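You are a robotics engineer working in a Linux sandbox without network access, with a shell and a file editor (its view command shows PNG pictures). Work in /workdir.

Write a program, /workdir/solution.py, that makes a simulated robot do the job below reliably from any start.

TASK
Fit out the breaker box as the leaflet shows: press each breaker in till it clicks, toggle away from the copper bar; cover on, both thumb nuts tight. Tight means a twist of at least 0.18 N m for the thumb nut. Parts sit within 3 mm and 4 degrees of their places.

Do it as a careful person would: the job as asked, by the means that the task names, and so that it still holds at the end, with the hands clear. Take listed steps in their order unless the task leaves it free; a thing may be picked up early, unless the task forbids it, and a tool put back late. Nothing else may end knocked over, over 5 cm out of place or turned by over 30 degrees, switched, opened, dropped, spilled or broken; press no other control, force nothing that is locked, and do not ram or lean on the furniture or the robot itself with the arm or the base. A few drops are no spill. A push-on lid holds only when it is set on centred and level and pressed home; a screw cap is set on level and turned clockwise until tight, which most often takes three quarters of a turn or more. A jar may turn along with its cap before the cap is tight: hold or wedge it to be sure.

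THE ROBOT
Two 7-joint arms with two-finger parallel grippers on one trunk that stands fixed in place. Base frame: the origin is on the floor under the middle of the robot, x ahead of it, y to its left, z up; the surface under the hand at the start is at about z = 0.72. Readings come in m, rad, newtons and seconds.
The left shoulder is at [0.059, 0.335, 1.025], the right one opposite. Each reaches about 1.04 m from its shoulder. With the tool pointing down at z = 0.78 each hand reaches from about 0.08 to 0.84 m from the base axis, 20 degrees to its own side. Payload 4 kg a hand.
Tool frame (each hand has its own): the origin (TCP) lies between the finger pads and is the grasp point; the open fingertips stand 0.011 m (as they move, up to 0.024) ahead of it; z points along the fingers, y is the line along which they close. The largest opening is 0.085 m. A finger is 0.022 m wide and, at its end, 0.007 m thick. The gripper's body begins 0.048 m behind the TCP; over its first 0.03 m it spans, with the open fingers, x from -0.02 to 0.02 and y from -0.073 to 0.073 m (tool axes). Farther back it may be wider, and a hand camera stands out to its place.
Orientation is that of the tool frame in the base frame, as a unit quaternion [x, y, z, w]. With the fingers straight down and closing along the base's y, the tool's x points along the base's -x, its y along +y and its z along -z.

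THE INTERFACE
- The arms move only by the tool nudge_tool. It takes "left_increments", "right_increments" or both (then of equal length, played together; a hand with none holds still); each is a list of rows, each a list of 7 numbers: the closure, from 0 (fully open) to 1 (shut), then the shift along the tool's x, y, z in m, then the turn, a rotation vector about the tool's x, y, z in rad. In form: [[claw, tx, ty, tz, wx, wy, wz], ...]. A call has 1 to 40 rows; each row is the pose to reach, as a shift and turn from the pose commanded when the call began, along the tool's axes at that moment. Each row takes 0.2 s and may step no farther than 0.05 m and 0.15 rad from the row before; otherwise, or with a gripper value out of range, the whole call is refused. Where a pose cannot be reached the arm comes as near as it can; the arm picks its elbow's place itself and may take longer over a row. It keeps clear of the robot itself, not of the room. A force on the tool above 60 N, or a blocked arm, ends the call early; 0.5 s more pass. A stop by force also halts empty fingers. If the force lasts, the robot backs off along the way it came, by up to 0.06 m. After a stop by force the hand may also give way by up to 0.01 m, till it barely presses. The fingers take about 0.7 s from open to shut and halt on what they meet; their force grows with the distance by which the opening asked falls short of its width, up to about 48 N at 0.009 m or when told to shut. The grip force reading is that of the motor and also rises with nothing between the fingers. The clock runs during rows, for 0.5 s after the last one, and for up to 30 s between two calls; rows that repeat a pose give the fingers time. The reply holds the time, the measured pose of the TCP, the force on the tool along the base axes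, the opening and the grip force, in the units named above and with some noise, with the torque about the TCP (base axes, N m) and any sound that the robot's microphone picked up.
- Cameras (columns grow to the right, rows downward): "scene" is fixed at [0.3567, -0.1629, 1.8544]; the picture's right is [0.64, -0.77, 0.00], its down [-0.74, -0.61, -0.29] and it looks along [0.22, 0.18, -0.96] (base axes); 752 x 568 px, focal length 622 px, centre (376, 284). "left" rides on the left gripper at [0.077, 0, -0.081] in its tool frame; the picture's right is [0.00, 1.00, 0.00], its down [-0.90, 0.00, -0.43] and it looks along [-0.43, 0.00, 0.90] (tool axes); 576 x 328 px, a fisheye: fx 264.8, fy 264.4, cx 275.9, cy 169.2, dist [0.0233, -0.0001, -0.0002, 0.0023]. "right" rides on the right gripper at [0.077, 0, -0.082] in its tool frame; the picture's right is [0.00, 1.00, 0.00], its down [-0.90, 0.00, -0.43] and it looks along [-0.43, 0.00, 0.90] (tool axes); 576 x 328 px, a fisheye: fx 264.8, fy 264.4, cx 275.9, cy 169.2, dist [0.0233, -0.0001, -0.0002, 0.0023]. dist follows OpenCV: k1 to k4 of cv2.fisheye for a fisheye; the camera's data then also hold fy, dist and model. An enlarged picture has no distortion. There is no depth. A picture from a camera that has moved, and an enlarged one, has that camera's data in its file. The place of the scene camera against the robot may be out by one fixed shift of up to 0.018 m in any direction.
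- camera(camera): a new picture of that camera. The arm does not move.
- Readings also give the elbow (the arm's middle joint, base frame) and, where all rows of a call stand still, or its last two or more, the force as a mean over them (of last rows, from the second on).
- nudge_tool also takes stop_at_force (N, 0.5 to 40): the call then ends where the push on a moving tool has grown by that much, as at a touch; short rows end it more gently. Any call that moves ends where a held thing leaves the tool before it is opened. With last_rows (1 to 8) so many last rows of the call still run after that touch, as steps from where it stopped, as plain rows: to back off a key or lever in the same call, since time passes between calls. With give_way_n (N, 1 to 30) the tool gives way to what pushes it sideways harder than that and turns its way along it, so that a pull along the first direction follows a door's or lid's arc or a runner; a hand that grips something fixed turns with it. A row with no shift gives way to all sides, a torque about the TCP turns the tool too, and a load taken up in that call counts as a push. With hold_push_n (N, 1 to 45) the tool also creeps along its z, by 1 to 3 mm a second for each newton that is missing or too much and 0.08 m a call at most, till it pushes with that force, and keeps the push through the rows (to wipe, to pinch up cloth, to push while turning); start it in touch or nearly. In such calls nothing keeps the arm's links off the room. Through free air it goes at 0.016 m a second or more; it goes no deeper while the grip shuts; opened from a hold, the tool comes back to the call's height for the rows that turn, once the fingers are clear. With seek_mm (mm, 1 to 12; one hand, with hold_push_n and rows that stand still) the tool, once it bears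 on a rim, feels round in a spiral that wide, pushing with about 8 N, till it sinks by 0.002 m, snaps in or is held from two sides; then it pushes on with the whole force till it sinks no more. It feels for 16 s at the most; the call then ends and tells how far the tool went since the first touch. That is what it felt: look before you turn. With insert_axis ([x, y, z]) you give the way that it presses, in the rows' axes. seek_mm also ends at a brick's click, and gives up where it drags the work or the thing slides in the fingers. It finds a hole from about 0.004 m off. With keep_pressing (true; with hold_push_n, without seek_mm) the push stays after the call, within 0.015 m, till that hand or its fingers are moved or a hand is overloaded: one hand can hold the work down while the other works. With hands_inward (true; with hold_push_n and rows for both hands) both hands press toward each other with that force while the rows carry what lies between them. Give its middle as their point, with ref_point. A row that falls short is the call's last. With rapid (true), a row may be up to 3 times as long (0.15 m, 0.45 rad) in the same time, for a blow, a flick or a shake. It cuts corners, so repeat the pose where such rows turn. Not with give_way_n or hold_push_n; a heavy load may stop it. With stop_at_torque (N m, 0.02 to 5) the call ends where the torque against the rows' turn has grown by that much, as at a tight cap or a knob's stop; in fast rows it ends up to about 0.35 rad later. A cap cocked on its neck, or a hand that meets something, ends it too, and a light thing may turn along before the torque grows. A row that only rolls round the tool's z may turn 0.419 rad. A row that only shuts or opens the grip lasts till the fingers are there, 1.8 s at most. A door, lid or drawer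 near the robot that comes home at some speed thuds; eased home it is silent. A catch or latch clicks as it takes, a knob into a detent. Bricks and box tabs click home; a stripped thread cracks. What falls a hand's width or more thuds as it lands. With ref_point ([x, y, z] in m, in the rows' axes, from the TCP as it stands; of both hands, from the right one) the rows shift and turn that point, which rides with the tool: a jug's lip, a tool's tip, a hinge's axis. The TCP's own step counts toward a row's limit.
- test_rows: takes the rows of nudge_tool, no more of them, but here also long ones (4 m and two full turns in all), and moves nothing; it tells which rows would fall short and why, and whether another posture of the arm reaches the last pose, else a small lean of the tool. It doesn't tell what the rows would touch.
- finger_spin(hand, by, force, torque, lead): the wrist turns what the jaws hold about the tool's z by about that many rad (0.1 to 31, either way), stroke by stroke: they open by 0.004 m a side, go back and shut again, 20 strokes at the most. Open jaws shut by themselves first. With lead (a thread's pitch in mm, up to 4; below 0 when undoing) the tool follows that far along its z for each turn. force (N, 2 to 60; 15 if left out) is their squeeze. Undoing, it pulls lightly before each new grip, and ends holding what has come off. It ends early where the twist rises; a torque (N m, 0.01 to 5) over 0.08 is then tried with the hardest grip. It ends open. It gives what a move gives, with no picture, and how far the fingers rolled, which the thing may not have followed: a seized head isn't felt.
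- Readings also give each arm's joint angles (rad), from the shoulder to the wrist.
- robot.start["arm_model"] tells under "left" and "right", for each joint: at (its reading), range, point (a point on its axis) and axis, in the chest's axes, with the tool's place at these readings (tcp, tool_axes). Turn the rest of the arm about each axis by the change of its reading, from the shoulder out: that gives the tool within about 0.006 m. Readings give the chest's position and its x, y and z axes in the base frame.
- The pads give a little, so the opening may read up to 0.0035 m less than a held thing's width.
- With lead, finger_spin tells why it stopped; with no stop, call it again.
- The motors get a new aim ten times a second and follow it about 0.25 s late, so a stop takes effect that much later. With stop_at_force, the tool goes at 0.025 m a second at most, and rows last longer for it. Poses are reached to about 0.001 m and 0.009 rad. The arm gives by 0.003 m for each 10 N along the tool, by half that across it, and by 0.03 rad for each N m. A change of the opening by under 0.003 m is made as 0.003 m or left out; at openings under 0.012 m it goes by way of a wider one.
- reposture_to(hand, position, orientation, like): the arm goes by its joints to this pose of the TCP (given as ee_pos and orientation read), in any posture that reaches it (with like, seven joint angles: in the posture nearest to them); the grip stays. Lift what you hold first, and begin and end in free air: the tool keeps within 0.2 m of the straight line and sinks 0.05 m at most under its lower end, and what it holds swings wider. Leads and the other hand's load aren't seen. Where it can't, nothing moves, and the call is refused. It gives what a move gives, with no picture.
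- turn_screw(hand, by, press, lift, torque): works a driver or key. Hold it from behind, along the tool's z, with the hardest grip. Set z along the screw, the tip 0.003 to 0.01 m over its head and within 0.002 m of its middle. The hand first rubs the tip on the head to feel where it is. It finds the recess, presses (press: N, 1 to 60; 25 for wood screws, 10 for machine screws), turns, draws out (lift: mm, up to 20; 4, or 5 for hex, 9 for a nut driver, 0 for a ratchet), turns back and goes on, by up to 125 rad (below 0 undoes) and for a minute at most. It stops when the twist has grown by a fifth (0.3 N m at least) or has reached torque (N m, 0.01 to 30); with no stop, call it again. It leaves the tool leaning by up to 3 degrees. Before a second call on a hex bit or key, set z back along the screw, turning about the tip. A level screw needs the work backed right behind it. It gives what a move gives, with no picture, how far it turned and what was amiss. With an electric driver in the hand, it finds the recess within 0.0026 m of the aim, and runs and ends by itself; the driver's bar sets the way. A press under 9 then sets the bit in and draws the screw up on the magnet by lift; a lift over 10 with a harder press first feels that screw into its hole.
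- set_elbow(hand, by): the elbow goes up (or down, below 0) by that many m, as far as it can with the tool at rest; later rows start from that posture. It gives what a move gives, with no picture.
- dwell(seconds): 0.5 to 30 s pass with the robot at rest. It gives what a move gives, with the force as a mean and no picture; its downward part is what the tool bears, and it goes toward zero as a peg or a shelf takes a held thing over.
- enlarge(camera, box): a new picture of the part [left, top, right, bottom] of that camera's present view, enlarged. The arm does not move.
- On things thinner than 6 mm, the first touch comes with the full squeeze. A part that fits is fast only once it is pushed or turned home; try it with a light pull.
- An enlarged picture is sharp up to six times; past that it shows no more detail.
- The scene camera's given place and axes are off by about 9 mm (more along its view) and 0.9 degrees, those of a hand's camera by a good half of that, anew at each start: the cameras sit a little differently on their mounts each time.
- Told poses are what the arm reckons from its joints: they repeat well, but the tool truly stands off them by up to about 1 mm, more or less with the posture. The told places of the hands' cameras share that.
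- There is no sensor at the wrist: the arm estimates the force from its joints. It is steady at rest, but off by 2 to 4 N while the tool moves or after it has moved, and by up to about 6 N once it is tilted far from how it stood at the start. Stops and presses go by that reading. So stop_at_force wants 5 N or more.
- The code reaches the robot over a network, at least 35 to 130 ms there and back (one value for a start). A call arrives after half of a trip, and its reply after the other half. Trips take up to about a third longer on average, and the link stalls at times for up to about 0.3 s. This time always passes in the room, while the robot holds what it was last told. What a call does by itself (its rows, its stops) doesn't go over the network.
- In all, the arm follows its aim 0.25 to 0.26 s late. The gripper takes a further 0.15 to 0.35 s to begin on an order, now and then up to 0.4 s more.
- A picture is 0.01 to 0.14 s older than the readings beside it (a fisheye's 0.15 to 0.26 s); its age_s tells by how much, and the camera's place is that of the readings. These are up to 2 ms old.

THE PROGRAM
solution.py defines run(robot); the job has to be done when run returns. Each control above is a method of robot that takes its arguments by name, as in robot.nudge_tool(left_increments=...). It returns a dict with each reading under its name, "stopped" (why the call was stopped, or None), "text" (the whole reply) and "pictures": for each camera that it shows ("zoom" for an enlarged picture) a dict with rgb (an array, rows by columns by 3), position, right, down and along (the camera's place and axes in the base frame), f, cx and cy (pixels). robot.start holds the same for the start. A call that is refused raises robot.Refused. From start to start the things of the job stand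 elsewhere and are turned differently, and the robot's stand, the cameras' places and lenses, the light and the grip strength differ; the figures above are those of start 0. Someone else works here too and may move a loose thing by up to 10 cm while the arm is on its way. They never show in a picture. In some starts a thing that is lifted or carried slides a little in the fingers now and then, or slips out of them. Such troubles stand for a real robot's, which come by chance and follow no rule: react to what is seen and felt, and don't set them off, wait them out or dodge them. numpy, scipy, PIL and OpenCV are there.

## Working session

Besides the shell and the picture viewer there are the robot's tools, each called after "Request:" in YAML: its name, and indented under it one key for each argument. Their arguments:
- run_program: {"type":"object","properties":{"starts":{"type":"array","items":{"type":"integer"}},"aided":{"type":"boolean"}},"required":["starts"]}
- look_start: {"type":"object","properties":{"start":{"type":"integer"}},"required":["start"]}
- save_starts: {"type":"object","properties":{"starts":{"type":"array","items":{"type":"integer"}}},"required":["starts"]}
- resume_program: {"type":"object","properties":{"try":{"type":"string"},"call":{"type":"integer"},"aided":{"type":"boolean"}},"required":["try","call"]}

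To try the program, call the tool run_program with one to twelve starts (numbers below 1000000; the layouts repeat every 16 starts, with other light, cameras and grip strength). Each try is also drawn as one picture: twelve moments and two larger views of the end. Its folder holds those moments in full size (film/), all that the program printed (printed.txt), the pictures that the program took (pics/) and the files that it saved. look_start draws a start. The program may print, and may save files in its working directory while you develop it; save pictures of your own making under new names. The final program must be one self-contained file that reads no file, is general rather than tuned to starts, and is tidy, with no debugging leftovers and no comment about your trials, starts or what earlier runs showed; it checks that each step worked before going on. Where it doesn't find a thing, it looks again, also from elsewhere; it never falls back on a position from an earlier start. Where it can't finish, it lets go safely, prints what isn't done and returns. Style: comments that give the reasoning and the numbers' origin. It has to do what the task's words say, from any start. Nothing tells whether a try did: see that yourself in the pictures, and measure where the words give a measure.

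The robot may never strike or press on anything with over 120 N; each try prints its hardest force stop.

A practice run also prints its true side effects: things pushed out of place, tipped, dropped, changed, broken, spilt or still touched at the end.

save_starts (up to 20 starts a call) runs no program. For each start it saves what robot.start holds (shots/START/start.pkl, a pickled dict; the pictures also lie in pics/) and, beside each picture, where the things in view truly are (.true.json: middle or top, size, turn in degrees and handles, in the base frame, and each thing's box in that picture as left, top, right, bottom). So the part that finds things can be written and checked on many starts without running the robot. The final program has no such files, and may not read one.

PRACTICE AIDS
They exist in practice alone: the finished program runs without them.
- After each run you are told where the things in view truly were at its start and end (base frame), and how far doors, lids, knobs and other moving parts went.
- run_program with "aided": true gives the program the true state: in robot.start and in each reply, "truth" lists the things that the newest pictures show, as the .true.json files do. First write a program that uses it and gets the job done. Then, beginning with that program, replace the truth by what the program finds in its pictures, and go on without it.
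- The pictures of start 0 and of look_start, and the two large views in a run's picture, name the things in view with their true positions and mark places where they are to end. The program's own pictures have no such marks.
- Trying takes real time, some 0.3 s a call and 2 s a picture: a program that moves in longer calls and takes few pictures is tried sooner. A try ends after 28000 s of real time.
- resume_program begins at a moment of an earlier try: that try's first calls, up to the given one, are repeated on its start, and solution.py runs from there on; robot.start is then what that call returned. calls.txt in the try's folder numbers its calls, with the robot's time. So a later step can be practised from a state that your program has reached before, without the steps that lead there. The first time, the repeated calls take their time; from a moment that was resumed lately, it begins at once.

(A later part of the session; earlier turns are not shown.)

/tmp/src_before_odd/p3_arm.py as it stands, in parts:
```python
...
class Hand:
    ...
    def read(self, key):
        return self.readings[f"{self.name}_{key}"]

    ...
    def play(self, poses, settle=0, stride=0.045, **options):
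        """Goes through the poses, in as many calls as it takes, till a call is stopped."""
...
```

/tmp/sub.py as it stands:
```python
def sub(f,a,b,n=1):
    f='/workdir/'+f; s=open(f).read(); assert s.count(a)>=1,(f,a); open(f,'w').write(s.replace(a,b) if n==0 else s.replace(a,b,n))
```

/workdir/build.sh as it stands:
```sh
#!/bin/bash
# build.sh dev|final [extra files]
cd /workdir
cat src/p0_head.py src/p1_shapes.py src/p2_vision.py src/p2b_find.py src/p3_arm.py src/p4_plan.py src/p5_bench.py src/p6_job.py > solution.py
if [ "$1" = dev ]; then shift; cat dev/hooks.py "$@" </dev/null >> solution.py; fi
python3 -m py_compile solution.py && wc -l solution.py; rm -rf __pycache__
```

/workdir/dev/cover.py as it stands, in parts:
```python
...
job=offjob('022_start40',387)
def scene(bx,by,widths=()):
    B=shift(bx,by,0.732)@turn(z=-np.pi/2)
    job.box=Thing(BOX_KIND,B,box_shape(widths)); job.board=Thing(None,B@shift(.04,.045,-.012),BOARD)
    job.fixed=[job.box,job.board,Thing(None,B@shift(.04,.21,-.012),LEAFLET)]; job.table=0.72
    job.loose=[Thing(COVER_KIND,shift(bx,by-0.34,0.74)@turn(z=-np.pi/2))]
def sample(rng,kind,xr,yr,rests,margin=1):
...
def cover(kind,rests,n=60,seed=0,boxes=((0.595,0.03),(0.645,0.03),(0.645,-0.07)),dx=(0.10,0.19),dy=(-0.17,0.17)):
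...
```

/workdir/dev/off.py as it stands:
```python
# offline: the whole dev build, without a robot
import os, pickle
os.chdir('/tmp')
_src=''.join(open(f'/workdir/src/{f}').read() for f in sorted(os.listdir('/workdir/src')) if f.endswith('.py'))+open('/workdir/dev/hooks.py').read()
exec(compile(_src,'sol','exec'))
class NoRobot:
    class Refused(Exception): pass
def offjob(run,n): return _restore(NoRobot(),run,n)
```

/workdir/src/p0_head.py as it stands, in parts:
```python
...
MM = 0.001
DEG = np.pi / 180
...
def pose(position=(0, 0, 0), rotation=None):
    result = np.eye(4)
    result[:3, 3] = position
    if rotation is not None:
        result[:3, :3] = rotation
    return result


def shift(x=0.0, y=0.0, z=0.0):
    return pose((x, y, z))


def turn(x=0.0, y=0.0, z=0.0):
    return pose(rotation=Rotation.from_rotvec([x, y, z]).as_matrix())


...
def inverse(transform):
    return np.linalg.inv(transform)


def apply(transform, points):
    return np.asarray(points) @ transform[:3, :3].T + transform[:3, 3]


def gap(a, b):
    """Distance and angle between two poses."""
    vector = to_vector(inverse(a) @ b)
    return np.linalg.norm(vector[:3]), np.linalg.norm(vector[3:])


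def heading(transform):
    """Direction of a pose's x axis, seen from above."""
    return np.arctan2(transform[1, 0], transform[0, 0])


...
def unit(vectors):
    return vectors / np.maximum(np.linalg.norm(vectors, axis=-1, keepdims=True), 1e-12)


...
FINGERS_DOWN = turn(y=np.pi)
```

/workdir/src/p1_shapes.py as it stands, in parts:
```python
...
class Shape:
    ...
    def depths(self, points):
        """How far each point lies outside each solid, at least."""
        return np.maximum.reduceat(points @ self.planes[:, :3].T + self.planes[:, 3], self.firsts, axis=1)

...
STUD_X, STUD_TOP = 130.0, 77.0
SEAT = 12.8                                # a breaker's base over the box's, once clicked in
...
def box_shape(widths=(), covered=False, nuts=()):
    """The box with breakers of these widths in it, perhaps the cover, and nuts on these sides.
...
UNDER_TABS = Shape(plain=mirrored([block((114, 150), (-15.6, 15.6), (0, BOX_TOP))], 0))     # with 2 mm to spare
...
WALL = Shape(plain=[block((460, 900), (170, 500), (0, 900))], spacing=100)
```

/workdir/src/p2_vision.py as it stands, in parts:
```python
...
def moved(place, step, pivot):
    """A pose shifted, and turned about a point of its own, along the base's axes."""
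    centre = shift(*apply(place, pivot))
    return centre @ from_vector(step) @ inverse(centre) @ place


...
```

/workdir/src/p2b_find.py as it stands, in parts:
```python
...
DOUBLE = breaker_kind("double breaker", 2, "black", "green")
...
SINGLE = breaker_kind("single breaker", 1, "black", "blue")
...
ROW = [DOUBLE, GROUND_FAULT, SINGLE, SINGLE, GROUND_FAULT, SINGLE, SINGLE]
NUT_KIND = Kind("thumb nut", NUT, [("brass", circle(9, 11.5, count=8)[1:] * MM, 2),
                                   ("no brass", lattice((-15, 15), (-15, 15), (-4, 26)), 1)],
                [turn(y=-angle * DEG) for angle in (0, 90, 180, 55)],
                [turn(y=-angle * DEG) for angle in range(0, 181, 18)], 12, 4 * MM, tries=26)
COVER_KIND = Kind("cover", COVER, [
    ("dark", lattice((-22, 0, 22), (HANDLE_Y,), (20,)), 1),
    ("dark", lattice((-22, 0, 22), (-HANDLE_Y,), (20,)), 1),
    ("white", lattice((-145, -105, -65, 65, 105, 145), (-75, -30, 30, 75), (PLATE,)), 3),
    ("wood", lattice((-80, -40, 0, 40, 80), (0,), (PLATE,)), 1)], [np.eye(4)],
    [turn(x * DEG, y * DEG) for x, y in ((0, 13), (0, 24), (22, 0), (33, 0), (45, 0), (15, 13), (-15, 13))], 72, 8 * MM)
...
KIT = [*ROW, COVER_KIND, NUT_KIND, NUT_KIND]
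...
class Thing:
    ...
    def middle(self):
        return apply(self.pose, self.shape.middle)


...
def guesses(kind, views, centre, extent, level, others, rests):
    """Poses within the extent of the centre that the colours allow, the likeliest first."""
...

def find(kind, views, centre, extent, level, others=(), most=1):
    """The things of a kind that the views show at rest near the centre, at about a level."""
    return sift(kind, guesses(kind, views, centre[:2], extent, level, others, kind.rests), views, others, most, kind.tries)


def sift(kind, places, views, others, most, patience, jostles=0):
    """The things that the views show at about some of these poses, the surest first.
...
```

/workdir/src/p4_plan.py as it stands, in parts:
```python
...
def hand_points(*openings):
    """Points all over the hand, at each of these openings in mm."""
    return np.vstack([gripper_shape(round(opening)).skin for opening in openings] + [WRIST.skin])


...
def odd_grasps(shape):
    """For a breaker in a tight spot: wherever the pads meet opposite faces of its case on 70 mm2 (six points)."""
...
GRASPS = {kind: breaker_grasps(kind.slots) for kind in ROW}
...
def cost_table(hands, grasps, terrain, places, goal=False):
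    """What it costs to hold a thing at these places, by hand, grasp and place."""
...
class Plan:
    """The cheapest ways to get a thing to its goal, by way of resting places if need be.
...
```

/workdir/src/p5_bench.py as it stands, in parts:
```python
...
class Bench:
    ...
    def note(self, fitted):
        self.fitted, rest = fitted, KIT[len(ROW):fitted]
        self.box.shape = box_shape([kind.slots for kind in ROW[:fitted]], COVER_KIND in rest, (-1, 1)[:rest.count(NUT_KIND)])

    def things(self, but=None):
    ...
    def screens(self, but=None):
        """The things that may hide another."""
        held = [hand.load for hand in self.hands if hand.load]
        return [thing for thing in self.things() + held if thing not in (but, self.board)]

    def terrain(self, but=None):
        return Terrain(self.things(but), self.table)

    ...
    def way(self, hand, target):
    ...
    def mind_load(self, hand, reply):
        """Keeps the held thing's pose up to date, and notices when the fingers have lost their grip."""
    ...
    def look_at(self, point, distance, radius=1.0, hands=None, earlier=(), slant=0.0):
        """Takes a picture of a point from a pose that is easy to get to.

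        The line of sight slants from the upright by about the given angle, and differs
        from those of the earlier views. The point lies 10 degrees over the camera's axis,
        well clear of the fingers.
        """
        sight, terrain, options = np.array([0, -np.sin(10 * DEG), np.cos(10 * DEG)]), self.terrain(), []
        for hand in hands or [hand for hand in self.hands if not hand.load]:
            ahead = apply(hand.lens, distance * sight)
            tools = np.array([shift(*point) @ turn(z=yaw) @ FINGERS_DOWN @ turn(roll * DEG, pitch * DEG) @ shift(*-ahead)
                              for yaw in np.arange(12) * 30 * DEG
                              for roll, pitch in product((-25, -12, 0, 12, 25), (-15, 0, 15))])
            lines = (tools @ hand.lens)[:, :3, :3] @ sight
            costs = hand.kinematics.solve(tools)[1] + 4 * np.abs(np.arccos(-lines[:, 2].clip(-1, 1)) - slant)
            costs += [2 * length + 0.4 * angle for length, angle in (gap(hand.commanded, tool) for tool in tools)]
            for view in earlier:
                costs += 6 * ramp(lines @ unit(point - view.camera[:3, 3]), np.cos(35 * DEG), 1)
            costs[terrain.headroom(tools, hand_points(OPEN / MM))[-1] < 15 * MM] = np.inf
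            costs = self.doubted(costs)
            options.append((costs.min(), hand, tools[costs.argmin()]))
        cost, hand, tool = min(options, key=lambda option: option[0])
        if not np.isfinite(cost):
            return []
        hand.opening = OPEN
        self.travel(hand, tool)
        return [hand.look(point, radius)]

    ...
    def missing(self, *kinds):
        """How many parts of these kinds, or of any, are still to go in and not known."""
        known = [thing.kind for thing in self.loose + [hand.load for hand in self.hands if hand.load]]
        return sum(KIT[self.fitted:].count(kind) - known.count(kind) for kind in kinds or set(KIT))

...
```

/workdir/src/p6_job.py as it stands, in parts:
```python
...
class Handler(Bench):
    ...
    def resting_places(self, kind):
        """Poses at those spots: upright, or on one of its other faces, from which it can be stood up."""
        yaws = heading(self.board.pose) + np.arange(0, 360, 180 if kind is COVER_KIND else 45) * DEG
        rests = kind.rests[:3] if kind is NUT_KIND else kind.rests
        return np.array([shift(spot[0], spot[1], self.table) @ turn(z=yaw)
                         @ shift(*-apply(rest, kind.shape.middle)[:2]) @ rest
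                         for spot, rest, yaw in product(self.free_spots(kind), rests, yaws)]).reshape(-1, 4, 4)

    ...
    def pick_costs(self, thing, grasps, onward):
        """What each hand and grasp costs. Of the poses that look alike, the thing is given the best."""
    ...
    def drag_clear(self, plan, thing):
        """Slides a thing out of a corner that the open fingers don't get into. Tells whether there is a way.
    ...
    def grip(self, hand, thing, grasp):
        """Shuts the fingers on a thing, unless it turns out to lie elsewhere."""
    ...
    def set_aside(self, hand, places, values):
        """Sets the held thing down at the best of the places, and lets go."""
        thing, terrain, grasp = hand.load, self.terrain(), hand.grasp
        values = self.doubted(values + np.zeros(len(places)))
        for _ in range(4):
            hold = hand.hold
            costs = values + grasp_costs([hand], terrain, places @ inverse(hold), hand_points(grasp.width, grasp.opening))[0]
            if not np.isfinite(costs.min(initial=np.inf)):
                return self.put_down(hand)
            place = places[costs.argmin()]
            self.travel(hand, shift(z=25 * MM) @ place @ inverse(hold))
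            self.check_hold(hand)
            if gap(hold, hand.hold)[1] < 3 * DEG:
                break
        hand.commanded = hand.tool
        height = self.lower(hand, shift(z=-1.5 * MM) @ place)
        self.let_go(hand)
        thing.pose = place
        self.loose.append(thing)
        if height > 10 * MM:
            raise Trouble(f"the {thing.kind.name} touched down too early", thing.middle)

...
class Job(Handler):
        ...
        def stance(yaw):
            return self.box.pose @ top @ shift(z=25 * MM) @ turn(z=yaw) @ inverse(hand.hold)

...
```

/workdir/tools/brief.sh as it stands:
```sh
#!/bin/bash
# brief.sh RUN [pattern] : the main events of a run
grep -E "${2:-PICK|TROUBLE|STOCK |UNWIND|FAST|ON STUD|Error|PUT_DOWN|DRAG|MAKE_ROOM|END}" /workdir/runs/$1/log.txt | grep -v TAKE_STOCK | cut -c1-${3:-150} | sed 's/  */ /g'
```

Request:
run_program:
  starts: [52,53,54,55,56,57,58,59]

```text
start 52: the program ran to its end; ended at 1447 s after 514 calls; force stops 0; side effects: none; picture: runs/039_start52/film.png
truly, at the start (base frame, m): breaker cover middle [0.595, -0.31, 0.753], turned -90.0 degrees; double breaker middle [0.488, 0.417, 0.757], turned -130.0 degrees; ground-fault breaker middle [0.787, 0.284, 0.744], turned 65.0 degrees; single breaker middle [0.662, 0.338, 0.744], turned 108.0 degrees; single breaker middle [0.466, 0.191, 0.742], turned -180.0 degrees; ground-fault breaker middle [0.452, 0.289, 0.739], turned 180.0 degrees; single breaker middle [0.615, 0.427, 0.744], turned -168.0 degrees; single breaker middle [0.779, 0.366, 0.744], turned -7.0 degrees; thumb nut middle [0.754, 0.085, 0.74], turned 48.0 degrees; thumb nut middle [0.715, -0.259, 0.74], turned 124.0 degrees; breaker box middle [0.595,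 0.03, 0.771], turned -90.0 degrees; breaker box kit board middle [0.64, -0.01, 0.73], turned -90.0 degrees
truly, at the end (base frame, m): breaker cover middle [0.595, 0.03, 0.811], turned -90.0 degrees; double breaker middle [0.596, 0.106, 0.782], turned -90.0 degrees; ground-fault breaker middle [0.596, -0.008, 0.782], turned -90.0 degrees; single breaker middle [0.596, 0.017, 0.782], turned -90.0 degrees; single breaker middle [0.596, 0.043, 0.782], turned -90.0 degrees; ground-fault breaker middle [0.596, 0.068, 0.782], turned -90.0 degrees; single breaker middle [0.596, -0.033, 0.782], turned -90.0 degrees; single breaker middle [0.595, -0.059, 0.782], turned -90.0 degrees; thumb nut middle [0.595, -0.099, 0.809], turned 78.0 degrees; thumb nut middle [0.596, 0.159, 0.809], turned -55.0 degrees
Done.

start 53: the program ran to its end; ended at 1386 s after 495 calls; force stops 0; side effects: none; picture: runs/039_start53/film.png
truly, at the start (base frame, m): breaker cover middle [0.595, -0.36, 0.753], turned -90.0 degrees; double breaker middle [0.724, 0.409, 0.757], turned 85.0 degrees; ground-fault breaker middle [0.519, 0.287, 0.744], turned 85.0 degrees; single breaker middle [0.461, 0.167, 0.74], turned 180.0 degrees; single breaker middle [0.618, 0.421, 0.744], turned 86.0 degrees; ground-fault breaker middle [0.785, 0.208, 0.744], turned -3.0 degrees; single breaker middle [0.501, 0.364, 0.744], turned 9.0 degrees; single breaker middle [0.686, 0.198, 0.744], turned 49.0 degrees; thumb nut middle [0.719, -0.158, 0.74], turned -60.0 degrees; thumb nut middle [0.796, -0.38, 0.74], turned 65.0 degrees; breaker box middle [0.595, -0.02, 0.771], turned -90.0 degrees; breaker box kit board middle [0.64, -0.06, 0.73], turned -90.0 degrees
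truly, at the end (base frame, m): breaker cover middle [0.596, -0.02, 0.811], turned -90.0 degrees; double breaker middle [0.596, 0.057, 0.782], turned -90.0 degrees; ground-fault breaker middle [0.596, 0.019, 0.782], turned -90.0 degrees; single breaker middle [0.596, -0.083, 0.782], turned -90.0 degrees; single breaker middle [0.596, -0.007, 0.782], turned -90.0 degrees; ground-fault breaker middle [0.596, -0.057, 0.782], turned -90.0 degrees; single breaker middle [0.596, -0.032, 0.782], turned -90.0 degrees; single breaker middle [0.596, -0.108, 0.782], turned -90.0 degrees; thumb nut middle [0.596, 0.11, 0.809], turned 6.0 degrees; thumb nut middle [0.596, -0.148, 0.809], turned 122.0 degrees
Trouble: the ground-fault breaker slipped in the right hand.
Trouble: the fingers met something on their way to the single breaker.
Done.

start 54: the program ran to its end; ended at 1495 s after 543 calls; force stops 0; side effects: none; picture: runs/039_start54/film.png
truly, at the start (base frame, m): breaker cover middle [0.595, -0.41, 0.753], turned -90.0 degrees; double breaker middle [0.461, 0.335, 0.754], turned -180.0 degrees; ground-fault breaker middle [0.587, 0.39, 0.74], turned 90.0 degrees; single breaker middle [0.461, 0.171, 0.741], turned -180.0 degrees; single breaker middle [0.714, 0.121, 0.744], turned 40.0 degrees; ground-fault breaker middle [0.722, 0.038, 0.744], turned -23.0 degrees; single breaker middle [0.706, 0.392, 0.74], turned 90.0 degrees; single breaker middle [0.793, 0.169, 0.744], turned -13.0 degrees; thumb nut middle [0.765, -0.476, 0.74], turned 45.0 degrees; thumb nut middle [0.724, -0.219, 0.74], turned 41.0 degrees; breaker box middle [0.595, -0.07, 0.771], turned -90.0 degrees; breaker box kit board middle [0.64, -0.11, 0.73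], turned -90.0 degrees
truly, at the end (base frame, m): breaker cover middle [0.596, -0.07, 0.811], turned -90.0 degrees; double breaker middle [0.595, 0.006, 0.782], turned -90.0 degrees; ground-fault breaker middle [0.596, -0.032, 0.782], turned -90.0 degrees; single breaker middle [0.596, -0.083, 0.782], turned -90.0 degrees; single breaker middle [0.596, -0.133, 0.782], turned -90.0 degrees; ground-fault breaker middle [0.596, -0.108, 0.782], turned -90.0 degrees; single breaker middle [0.596, -0.057, 0.782], turned -90.0 degrees; single breaker middle [0.596, -0.159, 0.782], turned -90.0 degrees; thumb nut middle [0.596, -0.199, 0.809], turned 152.0 degrees; thumb nut middle [0.595, 0.059, 0.809], turned 133.0 degrees
Trouble: the ground-fault breaker slipped in the right hand.
Trouble: the single breaker slipped in the left hand.
Trouble: the single breaker slipped in the left hand.
Done.

start 55: the program ran to its end; ended at 1472 s after 540 calls; force stops 0; side effects: none; picture: runs/039_start55/film.png
truly, at the start (base frame, m): breaker cover middle [0.645, -0.31, 0.753], turned -90.0 degrees; double breaker middle [0.734, 0.47, 0.757], turned 97.0 degrees; ground-fault breaker middle [0.682, 0.29, 0.744], turned 4.0 degrees; single breaker middle [0.784, 0.13, 0.744], turned -158.0 degrees; single breaker middle [0.613, 0.476, 0.743], turned 90.0 degrees; ground-fault breaker middle [0.759, 0.377, 0.744], turned -127.0 degrees; single breaker middle [0.555, 0.399, 0.744], turned -117.0 degrees; single breaker middle [0.852, 0.348, 0.744], turned -18.0 degrees; thumb nut middle [0.781, -0.392, 0.74], turned 101.0 degrees; thumb nut middle [0.767, -0.339, 0.74], turned 90.0 degrees; breaker box middle [0.645, 0.03, 0.771], turned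 -90.0 degrees; breaker box kit board middle [0.69, -0.01, 0.73], turned -90.0 degrees
truly, at the end (base frame, m): breaker cover middle [0.645, 0.03, 0.811], turned -90.0 degrees; double breaker middle [0.646, 0.106, 0.782], turned -90.0 degrees; ground-fault breaker middle [0.646, 0.068, 0.782], turned -90.0 degrees; single breaker middle [0.646, -0.059, 0.782], turned -90.0 degrees; single breaker middle [0.646, 0.017, 0.782], turned -91.0 degrees; ground-fault breaker middle [0.646, -0.008, 0.782], turned -90.0 degrees; single breaker middle [0.646, 0.043, 0.782], turned -90.0 degrees; single breaker middle [0.646, -0.033, 0.782], turned -90.0 degrees; thumb nut middle [0.646, -0.099, 0.809], turned -175.0 degrees; thumb nut middle [0.646, 0.159, 0.809], turned 176.0 degrees
Done.

start 56: the program ran to its end; ended at 1481 s after 537 calls; force stops 0; side effects: none; picture: runs/039_start56/film.png
truly, at the start (base frame, m): breaker cover middle [0.595, -0.31, 0.753], turned -90.0 degrees; double breaker middle [0.748, 0.414, 0.757], turned 44.0 degrees; ground-fault breaker middle [0.743, 0.333, 0.744], turned -42.0 degrees; single breaker middle [0.731, 0.094, 0.744], turned 179.0 degrees; single breaker middle [0.462, 0.302, 0.741], turned -180.0 degrees; ground-fault breaker middle [0.736, 0.19, 0.744], turned 137.0 degrees; single breaker middle [0.639, 0.446, 0.744], turned -25.0 degrees; single breaker middle [0.737, -0.02, 0.744], turned -135.0 degrees; thumb nut middle [0.793, -0.318, 0.74], turned 94.0 degrees; thumb nut middle [0.721, -0.24, 0.74], turned -15.0 degrees; breaker box middle [0.595, 0.03, 0.771], turned -90.0 degrees; breaker box kit board middle [0.64, -0.01, 0.73], turned -90.0 degrees; breaker box leaflet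 middle [0.903, -0.01, 0.853], turned -90.0 degrees
truly, at the end (base frame, m): breaker cover middle [0.595, 0.03, 0.811], turned -90.0 degrees; double breaker middle [0.595, 0.106, 0.782], turned -90.0 degrees; ground-fault breaker middle [0.595, 0.068, 0.782], turned -90.0 degrees; single breaker middle [0.595, -0.033, 0.782], turned -90.0 degrees; single breaker middle [0.595, 0.043, 0.782], turned -90.0 degrees; ground-fault breaker middle [0.595, -0.008, 0.782], turned -90.0 degrees; single breaker middle [0.595, 0.017, 0.782], turned -90.0 degrees; single breaker middle [0.595, -0.059, 0.782], turned -90.0 degrees; thumb nut middle [0.595, -0.099, 0.809], turned 174.0 degrees; thumb nut middle [0.595, 0.159, 0.809], turned 135.0 degrees
Trouble: the grip on the single breaker is 0 mm wide.
Done.

start 57: the program ran to its end; ended at 1344 s after 486 calls; force stops 0; side effects: none; picture: runs/039_start57/film.png
truly, at the start (base frame, m): breaker cover middle [0.595, -0.21, 0.753], turned -90.0 degrees; double breaker middle [0.582, 0.359, 0.757], turned 141.0 degrees; ground-fault breaker middle [0.751, 0.148, 0.744], turned 13.0 degrees; single breaker middle [0.725, 0.375, 0.744], turned 165.0 degrees; single breaker middle [0.61, 0.449, 0.744], turned -68.0 degrees; ground-fault breaker middle [0.751, 0.595, 0.74], turned 90.0 degrees; single breaker middle [0.521, 0.463, 0.744], turned -98.0 degrees; single breaker middle [0.75, 0.478, 0.744], turned 24.0 degrees; thumb nut middle [0.777, -0.297, 0.74], turned -60.0 degrees; thumb nut middle [0.71, -0.062, 0.74], turned -58.0 degrees; breaker box middle [0.595, 0.13, 0.771], turned -90.0 degrees; breaker box kit board middle [0.64, 0.09, 0.73], turned -90.0 degrees
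truly, at the end (base frame, m): breaker cover middle [0.596, 0.129, 0.811], turned -90.0 degrees; double breaker middle [0.596, 0.206, 0.782], turned -90.0 degrees; ground-fault breaker middle [0.596, 0.092, 0.782], turned -90.0 degrees; single breaker middle [0.596, 0.066, 0.782], turned -90.0 degrees; single breaker middle [0.596, 0.117, 0.782], turned -90.0 degrees; ground-fault breaker middle [0.596, 0.168, 0.782], turned -90.0 degrees; single breaker middle [0.596, 0.142, 0.782], turned -90.0 degrees; single breaker middle [0.596, 0.041, 0.782], turned -90.0 degrees; thumb nut middle [0.596, 0.001, 0.809], turned -123.0 degrees; thumb nut middle [0.596, 0.259, 0.809], turned -106.0 degrees
Done.

start 58: the program ran to its end; ended at 1413 s after 504 calls; force stops 0; side effects: none; picture: runs/039_start58/film.png
truly, at the start (base frame, m): breaker cover middle [0.595, -0.41, 0.753], turned -90.0 degrees; double breaker middle [0.725, 0.357, 0.757], turned -16.0 degrees; ground-fault breaker middle [0.466, 0.22, 0.742], turned 180.0 degrees; single breaker middle [0.591, 0.228, 0.744], turned 92.0 degrees; single breaker middle [0.653, 0.394, 0.74], turned 90.0 degrees; ground-fault breaker middle [0.83, 0.205, 0.739], turned 0.0 degrees; single breaker middle [0.524, 0.341, 0.744], turned 108.0 degrees; single breaker middle [0.601, 0.131, 0.744], turned 172.0 degrees; thumb nut middle [0.795, -0.385, 0.74], turned 14.0 degrees; thumb nut middle [0.722, -0.21, 0.74], turned -36.0 degrees; breaker box middle [0.595, -0.07, 0.771], turned -90.0 degrees; breaker box kit board middle [0.64, -0.11, 0.73], turned -90.0 degrees
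truly, at the end (base frame, m): breaker cover middle [0.597, -0.069, 0.811], turned -90.0 degrees; double breaker middle [0.596, 0.007, 0.782], turned -90.0 degrees; ground-fault breaker middle [0.596, -0.031, 0.782], turned -90.0 degrees; single breaker middle [0.596, -0.057, 0.782], turned -90.0 degrees; single breaker middle [0.596, -0.133, 0.782], turned -90.0 degrees; ground-fault breaker middle [0.596, -0.107, 0.782], turned -90.0 degrees; single breaker middle [0.596, -0.082, 0.782], turned -90.0 degrees; single breaker middle [0.596, -0.158, 0.782], turned -90.0 degrees; thumb nut middle [0.596, -0.198, 0.809], turned 108.0 degrees; thumb nut middle [0.595, 0.06, 0.809], turned 61.0 degrees
Done.

start 59: the program ran to its end; ended at 1472 s after 536 calls; force stops 0; side effects: none; picture: runs/039_start59/film.png
truly, at the start (base frame, m): breaker cover middle [0.595, -0.41, 0.753], turned -90.0 degrees; double breaker middle [0.769, 0.34, 0.757], turned -150.0 degrees; ground-fault breaker middle [0.6, 0.215, 0.744], turned 177.0 degrees; single breaker middle [0.831, 0.188, 0.739], turned 0.0 degrees; single breaker middle [0.603, 0.396, 0.739], turned 90.0 degrees; ground-fault breaker middle [0.651, 0.121, 0.744], turned 84.0 degrees; single breaker middle [0.732, 0.228, 0.744], turned -99.0 degrees; single breaker middle [0.731, -0.127, 0.744], turned 157.0 degrees; thumb nut middle [0.746, -0.213, 0.74], turned -70.0 degrees; thumb nut middle [0.767, -0.435, 0.74], turned 95.0 degrees; breaker box middle [0.595, -0.07, 0.771], turned -90.0 degrees; breaker box kit board middle [0.64, -0.11, 0.73], turned -90.0 degrees
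truly, at the end (base frame, m): breaker cover middle [0.596, -0.07, 0.811], turned -90.0 degrees; double breaker middle [0.596, 0.007, 0.782], turned -90.0 degrees; ground-fault breaker middle [0.596, -0.031, 0.782], turned -90.0 degrees; single breaker middle [0.596, -0.133, 0.782], turned -90.0 degrees; single breaker middle [0.596, -0.082, 0.782], turned -90.0 degrees; ground-fault breaker middle [0.596, -0.107, 0.782], turned -90.0 degrees; single breaker middle [0.596, -0.057, 0.782], turned -90.0 degrees; single breaker middle [0.596, -0.158, 0.782], turned -90.0 degrees; thumb nut middle [0.597, 0.06, 0.809], turned 87.0 degrees; thumb nut middle [0.596, -0.198, 0.809], turned 5.0 degrees
Done.
```

```bash
cd /workdir; cat dev/cover.py; for s in 52 53 54 55 56 57 58 59; do echo == $s; tools/brief.sh 039_start$s "TROUBLE|UNWIND|PUT_DOWN|DRAG|MAKE_ROOM|END|POSTURE|ODD|False [0-9]|fallen': True" 150 | grep -v "final False"; grep -c PICK runs/039_start$s/log.txt; grep ODD runs/039_start$s/log.txt | cut -c1-150; done
```

```text
# coverage of the grasp planner over random poses
exec(open('/workdir/dev/off.py').read())
job=offjob('022_start40',387)
def scene(bx,by,widths=()):
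    B=shift(bx,by,0.732)@turn(z=-np.pi/2)
    job.box=Thing(BOX_KIND,B,box_shape(widths)); job.board=Thing(None,B@shift(.04,.045,-.012),BOARD)
    job.fixed=[job.box,job.board,Thing(None,B@shift(.04,.21,-.012),LEAFLET)]; job.table=0.72
    job.loose=[Thing(COVER_KIND,shift(bx,by-0.34,0.74)@turn(z=-np.pi/2))]
def sample(rng,kind,xr,yr,rests,margin=1):
    ter=job.terrain()
    while True:
        r=kind.rests[rng.choice(rests)]
        P=shift(rng.uniform(*xr),rng.uniform(*yr),0)@turn(z=rng.uniform(0,2*np.pi))@shift(*-apply(r,kind.shape.middle)[:2])@r
        c=apply(P,kind.shape.middle); z=float(ter.heights[ter.cells(c)]); 
        if z>0.733: continue
        P=shift(z=z)@P
        if ter.headroom([P],kind.shape.skin)[margin,0]>-1e-3: return Thing(kind,P)
def rate(th,plan):
    c=job.pick_costs(plan,th,np.minimum(plan.onward,25)); h,g=np.unravel_index(c.argmin(),c.shape); return c.min(),plan.grasps[g]
def cover(kind,rests,n=60,seed=0,boxes=((0.595,0.03),(0.645,0.03),(0.645,-0.07)),dx=(0.10,0.19),dy=(-0.17,0.17)):
    out=[]
    for bx,by in boxes:
        rng=np.random.default_rng(seed); scene(bx,by)
        seat=shift(z=SEAT*MM) if kind is not NUT_KIND else shift(-STUD_X*MM,0,STUD_TOP*MM)
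        t0=time.time(); plan=Plan(job.hands,job.terrain(),kind,job.box.pose@seat,job.resting_places(kind)); t0=time.time()-t0
        res=[]
        for _ in range(n):
            th=sample(rng,kind,(bx+dx[0],bx+dx[1]),(by+dy[0],by+dy[1]),rests); res.append((rate(th,plan)[0],th))
        c=np.array([r[0] for r in res]); bad=[(round(t.middle[0]*1e3),round(t.middle[1]*1e3)) for v,t in res if not np.isfinite(v)]
        print(kind.name,bx,by,'plan s %.1f'%t0,'grasps',len(plan.grasps),'inf %.2f'%np.mean(~np.isfinite(c)),'>20 %.2f'%np.mean((c>20)&np.isfinite(c)),'mean %.1f'%c[c<20].mean(),bad[:8],flush=True)
        out.append(res)
    return out
== 52
 1447.2 END cpu 110.479836362
22
== 53
 422.6 TROUBLE in mind_load ('the ground-fault breaker slipped in the right hand',) [704.7 128.4 849.3]
 558.8 TROUBLE in grip ('the fingers met something on their way to the single breaker',) [462. 166.7 742.1]
 1385.9 END cpu 101.779062443
23
== 54
 154.0 confirm double breaker False 0.0 2 [0.0, 0.0] [ 0. 0. 0. -0. -0. 0.]
 159.7 confirm double breaker False 0.0 2 [0.0, 0.0] [ 0. 0. 0. -0. -0. 0.]
 295.6 TROUBLE in mind_load ('the ground-fault breaker slipped in the right hand',) [427.6 0.5 812. ]
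 765.2 TROUBLE in mind_load ('the single breaker slipped in the left hand',) [735.5 165.5 778. ]
 793.8 TROUBLE in mind_load ('the single breaker slipped in the left hand',) [776.3 163.5 780.4]
 1494.8 END cpu 117.431165981
24
  512.2 PICK left ground-fault breaker [721.3  37.6 744.1] tilt 91 width 74 final False ODD fwd [-1.   0.  -0.3] tooltilt 16
== 55
 1471.5 END cpu 120.915619941
24
  731.5 PICK left single breaker [784.4 129.6 744.5] tilt 90 width 74 final False ODD fwd [-1.   0.   0.3] tooltilt 15
== 56
 727.1 TROUBLE in grip ('the grip on the single breaker is 0 mm wide',) [383.5 -8.4 732.3]
 1480.6 END cpu 120.75438754
27
  675.8 PICK right single breaker [735.1 -19.5 743.8] tilt 90 width 40 final False ODD fwd [-1.   0.   0.3] tooltilt 15
== 57
 1344.4 END cpu 104.417138528
24
== 58
 438.0 #206 POSTURE left [-0.48, 1.83, -1.58, 1.55, 0.88, 1.34, 1.41] [390.5 76.8 755.1]
 439.8 #207 POSTURE left [-0.48, 1.83, -1.58, 1.55, 0.88, 1.34, 1.41] [390.5 76.8 755.1]
 548.7 #258 POSTURE left [-0.35, 1.81, -1.7, 1.51, 0.9, 1.35, 1.29] [395. 21.1 796.9]
 550.3 #259 POSTURE left [-0.35, 1.81, -1.7, 1.51, 0.9, 1.35, 1.29] [395. 21.1 796.9]
 650.9 #308 POSTURE left [-0.06, 1.82, -1.85, 1.35, 1.02, 1.35, 1.14] [395.2 -98.3 819.5]
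 650.9 #309 POSTURE left [-0.06, 1.82, -1.85, 1.35, 1.02, 1.35, 1.14] [395.2 -98.3 819.5]
 653.0 #310 POSTURE left [-0.06, 1.87, -1.85, 1.35, 1.06, 1.34, 1.17] [395.2 -97.9 796.6]
 654.8 #311 POSTURE left [-0.06, 1.87, -1.85, 1.35, 1.06, 1.34, 1.17] [395.2 -97.9 796.7]
 1412.9 END cpu 111.439161189
22
== 59
 664.3 PUT_DOWN 73.9
 1472.3 END cpu 109.354920482
23
```

```bash
cd /workdir && cat > /tmp/c2.py <<'EOF'
s=open('/workdir/dev/cover.py').read().replace("job=offjob('022_start40',387)","job=offjob('034_start48',385)"); exec(s)
def how(th,plan):
    c=job.pick_costs(th,GRASPS[th.kind],np.minimum(plan.onward,25)).min()
    if np.isfinite(c): return 'reg' if c<20 else 'dead'
    if th.kind in ROW and np.isfinite(job.pick_costs(th,odd_grasps(th.shape),0).min()): return 'odd'
    job.come_over=lambda *a: False
    return 'drag' if job.drag_clear(plan,th) else 'NONE'
from collections import Counter
part=int(sys.argv[1])
for kind,rests,dy in (((SINGLE,[1,2],(-.2,.5)),(DOUBLE,[0,1,2],(-.2,.5))),((NUT_KIND,[0],(-.5,.2)),(NUT_KIND,[1,2,3],(-.5,.2))))[part]:
  for bx,by in ((0.595,0.13),(0.645,0.03),(0.645,-0.07),(0.645,0.13)):
    rng=np.random.default_rng(1); scene(bx,by); job.fixed.append(Thing(None,job.board.pose,WALL))
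    seat=shift(z=SEAT*MM) if kind is not NUT_KIND else shift(-STUD_X*MM,0,STUD_TOP*MM)
    plan=Plan(job.hands,job.terrain(),kind,job.box.pose@seat,job.resting_places(kind)); C=Counter(); bad=[]
    for _ in range(40):
        th=sample(rng,kind,(bx+.09,bx+.235),(by+dy[0],by+dy[1]),rests,0); r=how(th,plan); C[r]+=1
        if r=='NONE': bad.append((round(th.middle[0]*1e3),round(th.middle[1]*1e3)))
    print(kind.name,rests,bx,by,dict(C),bad,flush=True)
EOF
export OMP_NUM_THREADS=1 OPENBLAS_NUM_THREADS=1; time (python3 /tmp/c2.py 0 > /tmp/o0 2>&1 & python3 /tmp/c2.py 1 > /tmp/o1 2>&1; wait); cat /tmp/o0 /tmp/o1
```

```text
single breaker [1, 2] 0.595 0.13 {'reg': 36, 'odd': 4} []
single breaker [1, 2] 0.645 0.03 {'odd': 12, 'reg': 28} []
single breaker [1, 2] 0.645 -0.07 {'odd': 13, 'reg': 27} []
single breaker [1, 2] 0.645 0.13 {'odd': 14, 'reg': 26} []
double breaker [0, 1, 2] 0.595 0.13 {'reg': 40} []
double breaker [0, 1, 2] 0.645 0.03 {'odd': 10, 'reg': 30} []
double breaker [0, 1, 2] 0.645 -0.07 {'odd': 9, 'reg': 31} []
double breaker [0, 1, 2] 0.645 0.13 {'odd': 12, 'reg': 28} []
thumb nut [0] 0.595 0.13 {'reg': 36, 'drag': 4} []
thumb nut [0] 0.645 0.03 {'reg': 33, 'drag': 6, 'NONE': 1} [(744, -21)]
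thumb nut [0] 0.645 -0.07 {'reg': 33, 'drag': 7} []
thumb nut [0] 0.645 0.13 {'reg': 34, 'drag': 6} []
thumb nut [1, 2, 3] 0.595 0.13 {'dead': 1, 'reg': 36, 'drag': 3} []
thumb nut [1, 2, 3] 0.645 0.03 {'reg': 35, 'drag': 5} []
thumb nut [1, 2, 3] 0.645 -0.07 {'reg': 35, 'drag': 5} []
thumb nut [1, 2, 3] 0.645 0.13 {'reg': 33, 'drag': 7} []
real	6m22.654s
user	8m3.433s
sys	0m4.157s
```

```bash
cd /workdir && ./build.sh final && awk 'length>120 {print FILENAME":"FNR": "$0}' src/*.py; python3 -m pyflakes solution.py 2>&1 | head; python3 - <<'EOF'
import re,ast
s=open('/workdir/solution.py').read(); t=ast.parse(s)
names=[n.name for n in ast.walk(t) if isinstance(n,(ast.FunctionDef,ast.ClassDef))]+[n.id for b in t.body for n in ast.walk(b) if isinstance(b,ast.Assign) and isinstance(n,ast.Name) and isinstance(n.ctx,ast.Store)]
names+=[n.attr for n in ast.walk(t) if isinstance(n,ast.Attribute) and isinstance(n.ctx,ast.Store)]
print([n for n in set(names) if len(re.findall(r'\b'+n+r'\b',s))<2])
EOF
```

```text
2139 solution.py
src/p2b_find.py:236:     return sift(kind, guesses(kind, views, centre[:2], extent, level, others, kind.rests), views, others, most, kind.tries)
src/p4_plan.py:162:         group = [k for k, grasp in enumerate(grasps) if (grasp.width, grasp.opening) == size and (grasp.final or not goal)]
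src/p5_bench.py:33:         self.box.shape = box_shape([kind.slots for kind in ROW[:fitted]], COVER_KIND in rest, (-1, 1)[:rest.count(NUT_KIND)])
src/p5_bench.py:130:             tools = np.array([shift(*point) @ turn(z=yaw) @ FINGERS_DOWN @ turn(roll * DEG, pitch * DEG) @ shift(*-ahead)
src/p5_bench.py:285:             return sift(kind, places, views, self.screens(), self.missing(kind), kind.tries * (1 + 2 * (ways is kind.leans)))
src/p6_job.py:49:         """Picks up the part of a kind that is easiest to get to the plan's goal, or else works it free. Gives the hand."""
src/p6_job.py:107:             ends = np.array([moved(thing.pose, np.r_[way[-1], 0, 0, yaw * DEG], thing.shape.middle) for yaw in (0, 30, -30)])
src/p6_job.py:108:             costs = (cost_table(self.hands, GRASPS[thing.kind], terrain, ends) + plan.onward[:, :, None]).min(axis=(0, 1))
src/p6_job.py:221:             step = min((step for step in steps if UNDER_TABS.depths(skin + step).min() > 0), key=rub, default=np.zeros(3))
src/p6_job.py:278:         return (hand.grasp.final and abs(slide[0]) < sideways * MM and slide[2] < down * MM and abs(slide[4]) < lean * DEG
src/p6_job.py:287:             costs = values + grasp_costs([hand], terrain, places @ inverse(hold), hand_points(grasp.width, grasp.opening))[0]
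src/p6_job.py:468:             if self.confirm(cover, views) and np.all(np.less(gap(self.box.pose @ seat, cover.pose), (4 * MM, 1.5 * DEG))):
src/p6_job.py:502:             self.mind_load(hand, hand.play([nut @ turn(z=-angle) @ inverse(hand.hold) for angle in np.linspace(0, 2, 16)],
src/p6_job.py:519:         yaw = max(yaws, key=lambda yaw: stance(yaw)[:3, 0] @ (self.box.pose[:3, :3] @ unit(top[:3, 3])) - 0.1 * abs(yaw))
python3.13: No module named pyflakes
['run']
```

```bash
cd /workdir && cat > /tmp/e6.py <<'EOF'
exec(open('/tmp/sub.py').read())
import re,glob
sub('src/p0_head.py','''def heading(''','''def within(a, b, distance, angle):
    return np.all(np.less(gap(a, b), (distance, angle)))


def heading(''')
for f in glob.glob('/workdir/src/p[2-6]*.py'):
    s=open(f).read()
    s,n=re.subn(r'np\.all\(np\.less\(gap\(([^()]*)\), \(([^()]*)\)\)\)',r'within(\1, \2)',s); open(f,'w').write(s)
    if n: print(f,n)
sub('src/p2b_find.py','''    return sift(kind, guesses(kind, views, centre[:2], extent, level, others, kind.rests), views, others, most, kind.tries)
''','''    places = guesses(kind, views, centre[:2], extent, level, others, kind.rests)
    return sift(kind, places, views, others, 1, kind.tries)
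''')
sub('src/p2b_find.py','def find(kind, views, centre, extent, level, others=(), most=1):','def find(kind, views, centre, extent, level, others=()):')
sub('src/p4_plan.py','''        group = [k for k, grasp in enumerate(grasps) if (grasp.width, grasp.opening) == size and (grasp.final or not goal)]
''','''        group = [k for k, grasp in enumerate(grasps)
                 if (grasp.width, grasp.opening) == size and (grasp.final or not goal)]
''')
sub('src/p5_bench.py','''        self.fitted, rest = fitted, KIT[len(ROW):fitted]
        self.box.shape = box_shape([kind.slots for kind in ROW[:fitted]], COVER_KIND in rest, (-1, 1)[:rest.count(NUT_KIND)])
''','''        """Takes so many of the kit's parts to be in their places."""
        self.fitted, rest = fitted, KIT[len(ROW):fitted]
        self.box.shape = box_shape([kind.slots for kind in ROW[:fitted]],
                                   COVER_KIND in rest, (-1, 1)[:rest.count(NUT_KIND)])
''')
sub('src/p5_bench.py','''            ahead = apply(hand.lens, distance * sight)
            tools = np.array([shift(*point) @ turn(z=yaw) @ FINGERS_DOWN @ turn(roll * DEG, pitch * DEG) @ shift(*-ahead)
''','''            back = shift(*-apply(hand.lens, distance * sight))
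            tools = np.array([shift(*point) @ turn(z=yaw) @ FINGERS_DOWN @ turn(roll * DEG, pitch * DEG) @ back
''')
sub('src/p5_bench.py','''            return sift(kind, places, views, self.screens(), self.missing(kind), kind.tries * (1 + 2 * (ways is kind.leans)))
''','''            patience = kind.tries * (3 if ways is kind.leans else 1)
            return sift(kind, places, views, self.screens(), self.missing(kind), patience)
''')
sub('src/p6_job.py','''"""Picks up the part of a kind that is easiest to get to the plan's goal, or else works it free. Gives the hand."""''',
'''"""Picks up the part of a kind that is easiest to get to the plan's goal, and gives the hand.

        Where there is no grasp for it, it is only worked free.
        """''')
sub('src/p6_job.py','''            ends = np.array([moved(thing.pose, np.r_[way[-1], 0, 0, yaw * DEG], thing.shape.middle) for yaw in (0, 30, -30)])
            costs = (cost_table(self.hands, GRASPS[thing.kind], terrain, ends) + plan.onward[:, :, None]).min(axis=(0, 1))
''','''            ends = np.array([moved(thing.pose, np.r_[way[-1], 0, 0, yaw * DEG], thing.shape.middle)
                             for yaw in (0, 30, -30)])
            costs = cost_table(self.hands, GRASPS[thing.kind], terrain, ends) + plan.onward[:, :, None]
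            costs = costs.min(axis=(0, 1))
''')
sub('src/p6_job.py','''            step = min((step for step in steps if UNDER_TABS.depths(skin + step).min() > 0), key=rub, default=np.zeros(3))
''','''            steps = [step for step in steps if UNDER_TABS.depths(skin + step).min() > 0]
            step = min(steps, key=rub, default=np.zeros(3))
''')
sub('src/p6_job.py','''        return (hand.grasp.final and abs(slide[0]) < sideways * MM and slide[2] < down * MM and abs(slide[4]) < lean * DEG
                and np.isfinite''','''        return (hand.grasp.final
                and abs(slide[0]) < sideways * MM and slide[2] < down * MM and abs(slide[4]) < lean * DEG
                and np.isfinite''')
sub('src/p6_job.py','''        thing, terrain, grasp = hand.load, self.terrain(), hand.grasp
''','''        thing, terrain, points = hand.load, self.terrain(), hand_points(hand.grasp.width, hand.grasp.opening)
''')
sub('src/p6_job.py','places @ inverse(hold), hand_points(grasp.width, grasp.opening))[0]','places @ inverse(hold), points)[0]')
sub('src/p6_job.py','''            self.mind_load(hand, hand.play([nut @ turn(z=-angle) @ inverse(hand.hold) for angle in np.linspace(0, 2, 16)],
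                                           hold_push_n=6))
''','''            turning = [nut @ turn(z=-angle) @ inverse(hand.hold) for angle in np.linspace(0, 2, 16)]
            self.mind_load(hand, hand.play(turning, hold_push_n=6))
''')
sub('src/p6_job.py','''        yaw = max(yaws, key=lambda yaw: stance(yaw)[:3, 0] @ (self.box.pose[:3, :3] @ unit(top[:3, 3])) - 0.1 * abs(yaw))
''','''        outward = self.box.pose[:3, :3] @ unit(top[:3, 3])
        yaw = max(yaws, key=lambda yaw: stance(yaw)[:3, 0] @ outward - 0.1 * abs(yaw))
''')
sub('src/p6_job.py','''        if self.grip(hand, thing, grasp)''','''XX''') if 0 else None
EOF
python3 /tmp/e6.py; grep -n "np.less\|most=" src/*.py; awk 'length>120 {print FILENAME":"FNR": "$0}' src/*.py; ./build.sh dev; python3 -c "import solution"; rm -f log.txt; rm -rf runs/03[3-8]*/pics
```

```text
/workdir/src/p3_arm.py 1
/workdir/src/p6_job.py 4
src/p0_head.py:72:    return np.all(np.less(gap(a, b), (distance, angle)))
2266 solution.py
```

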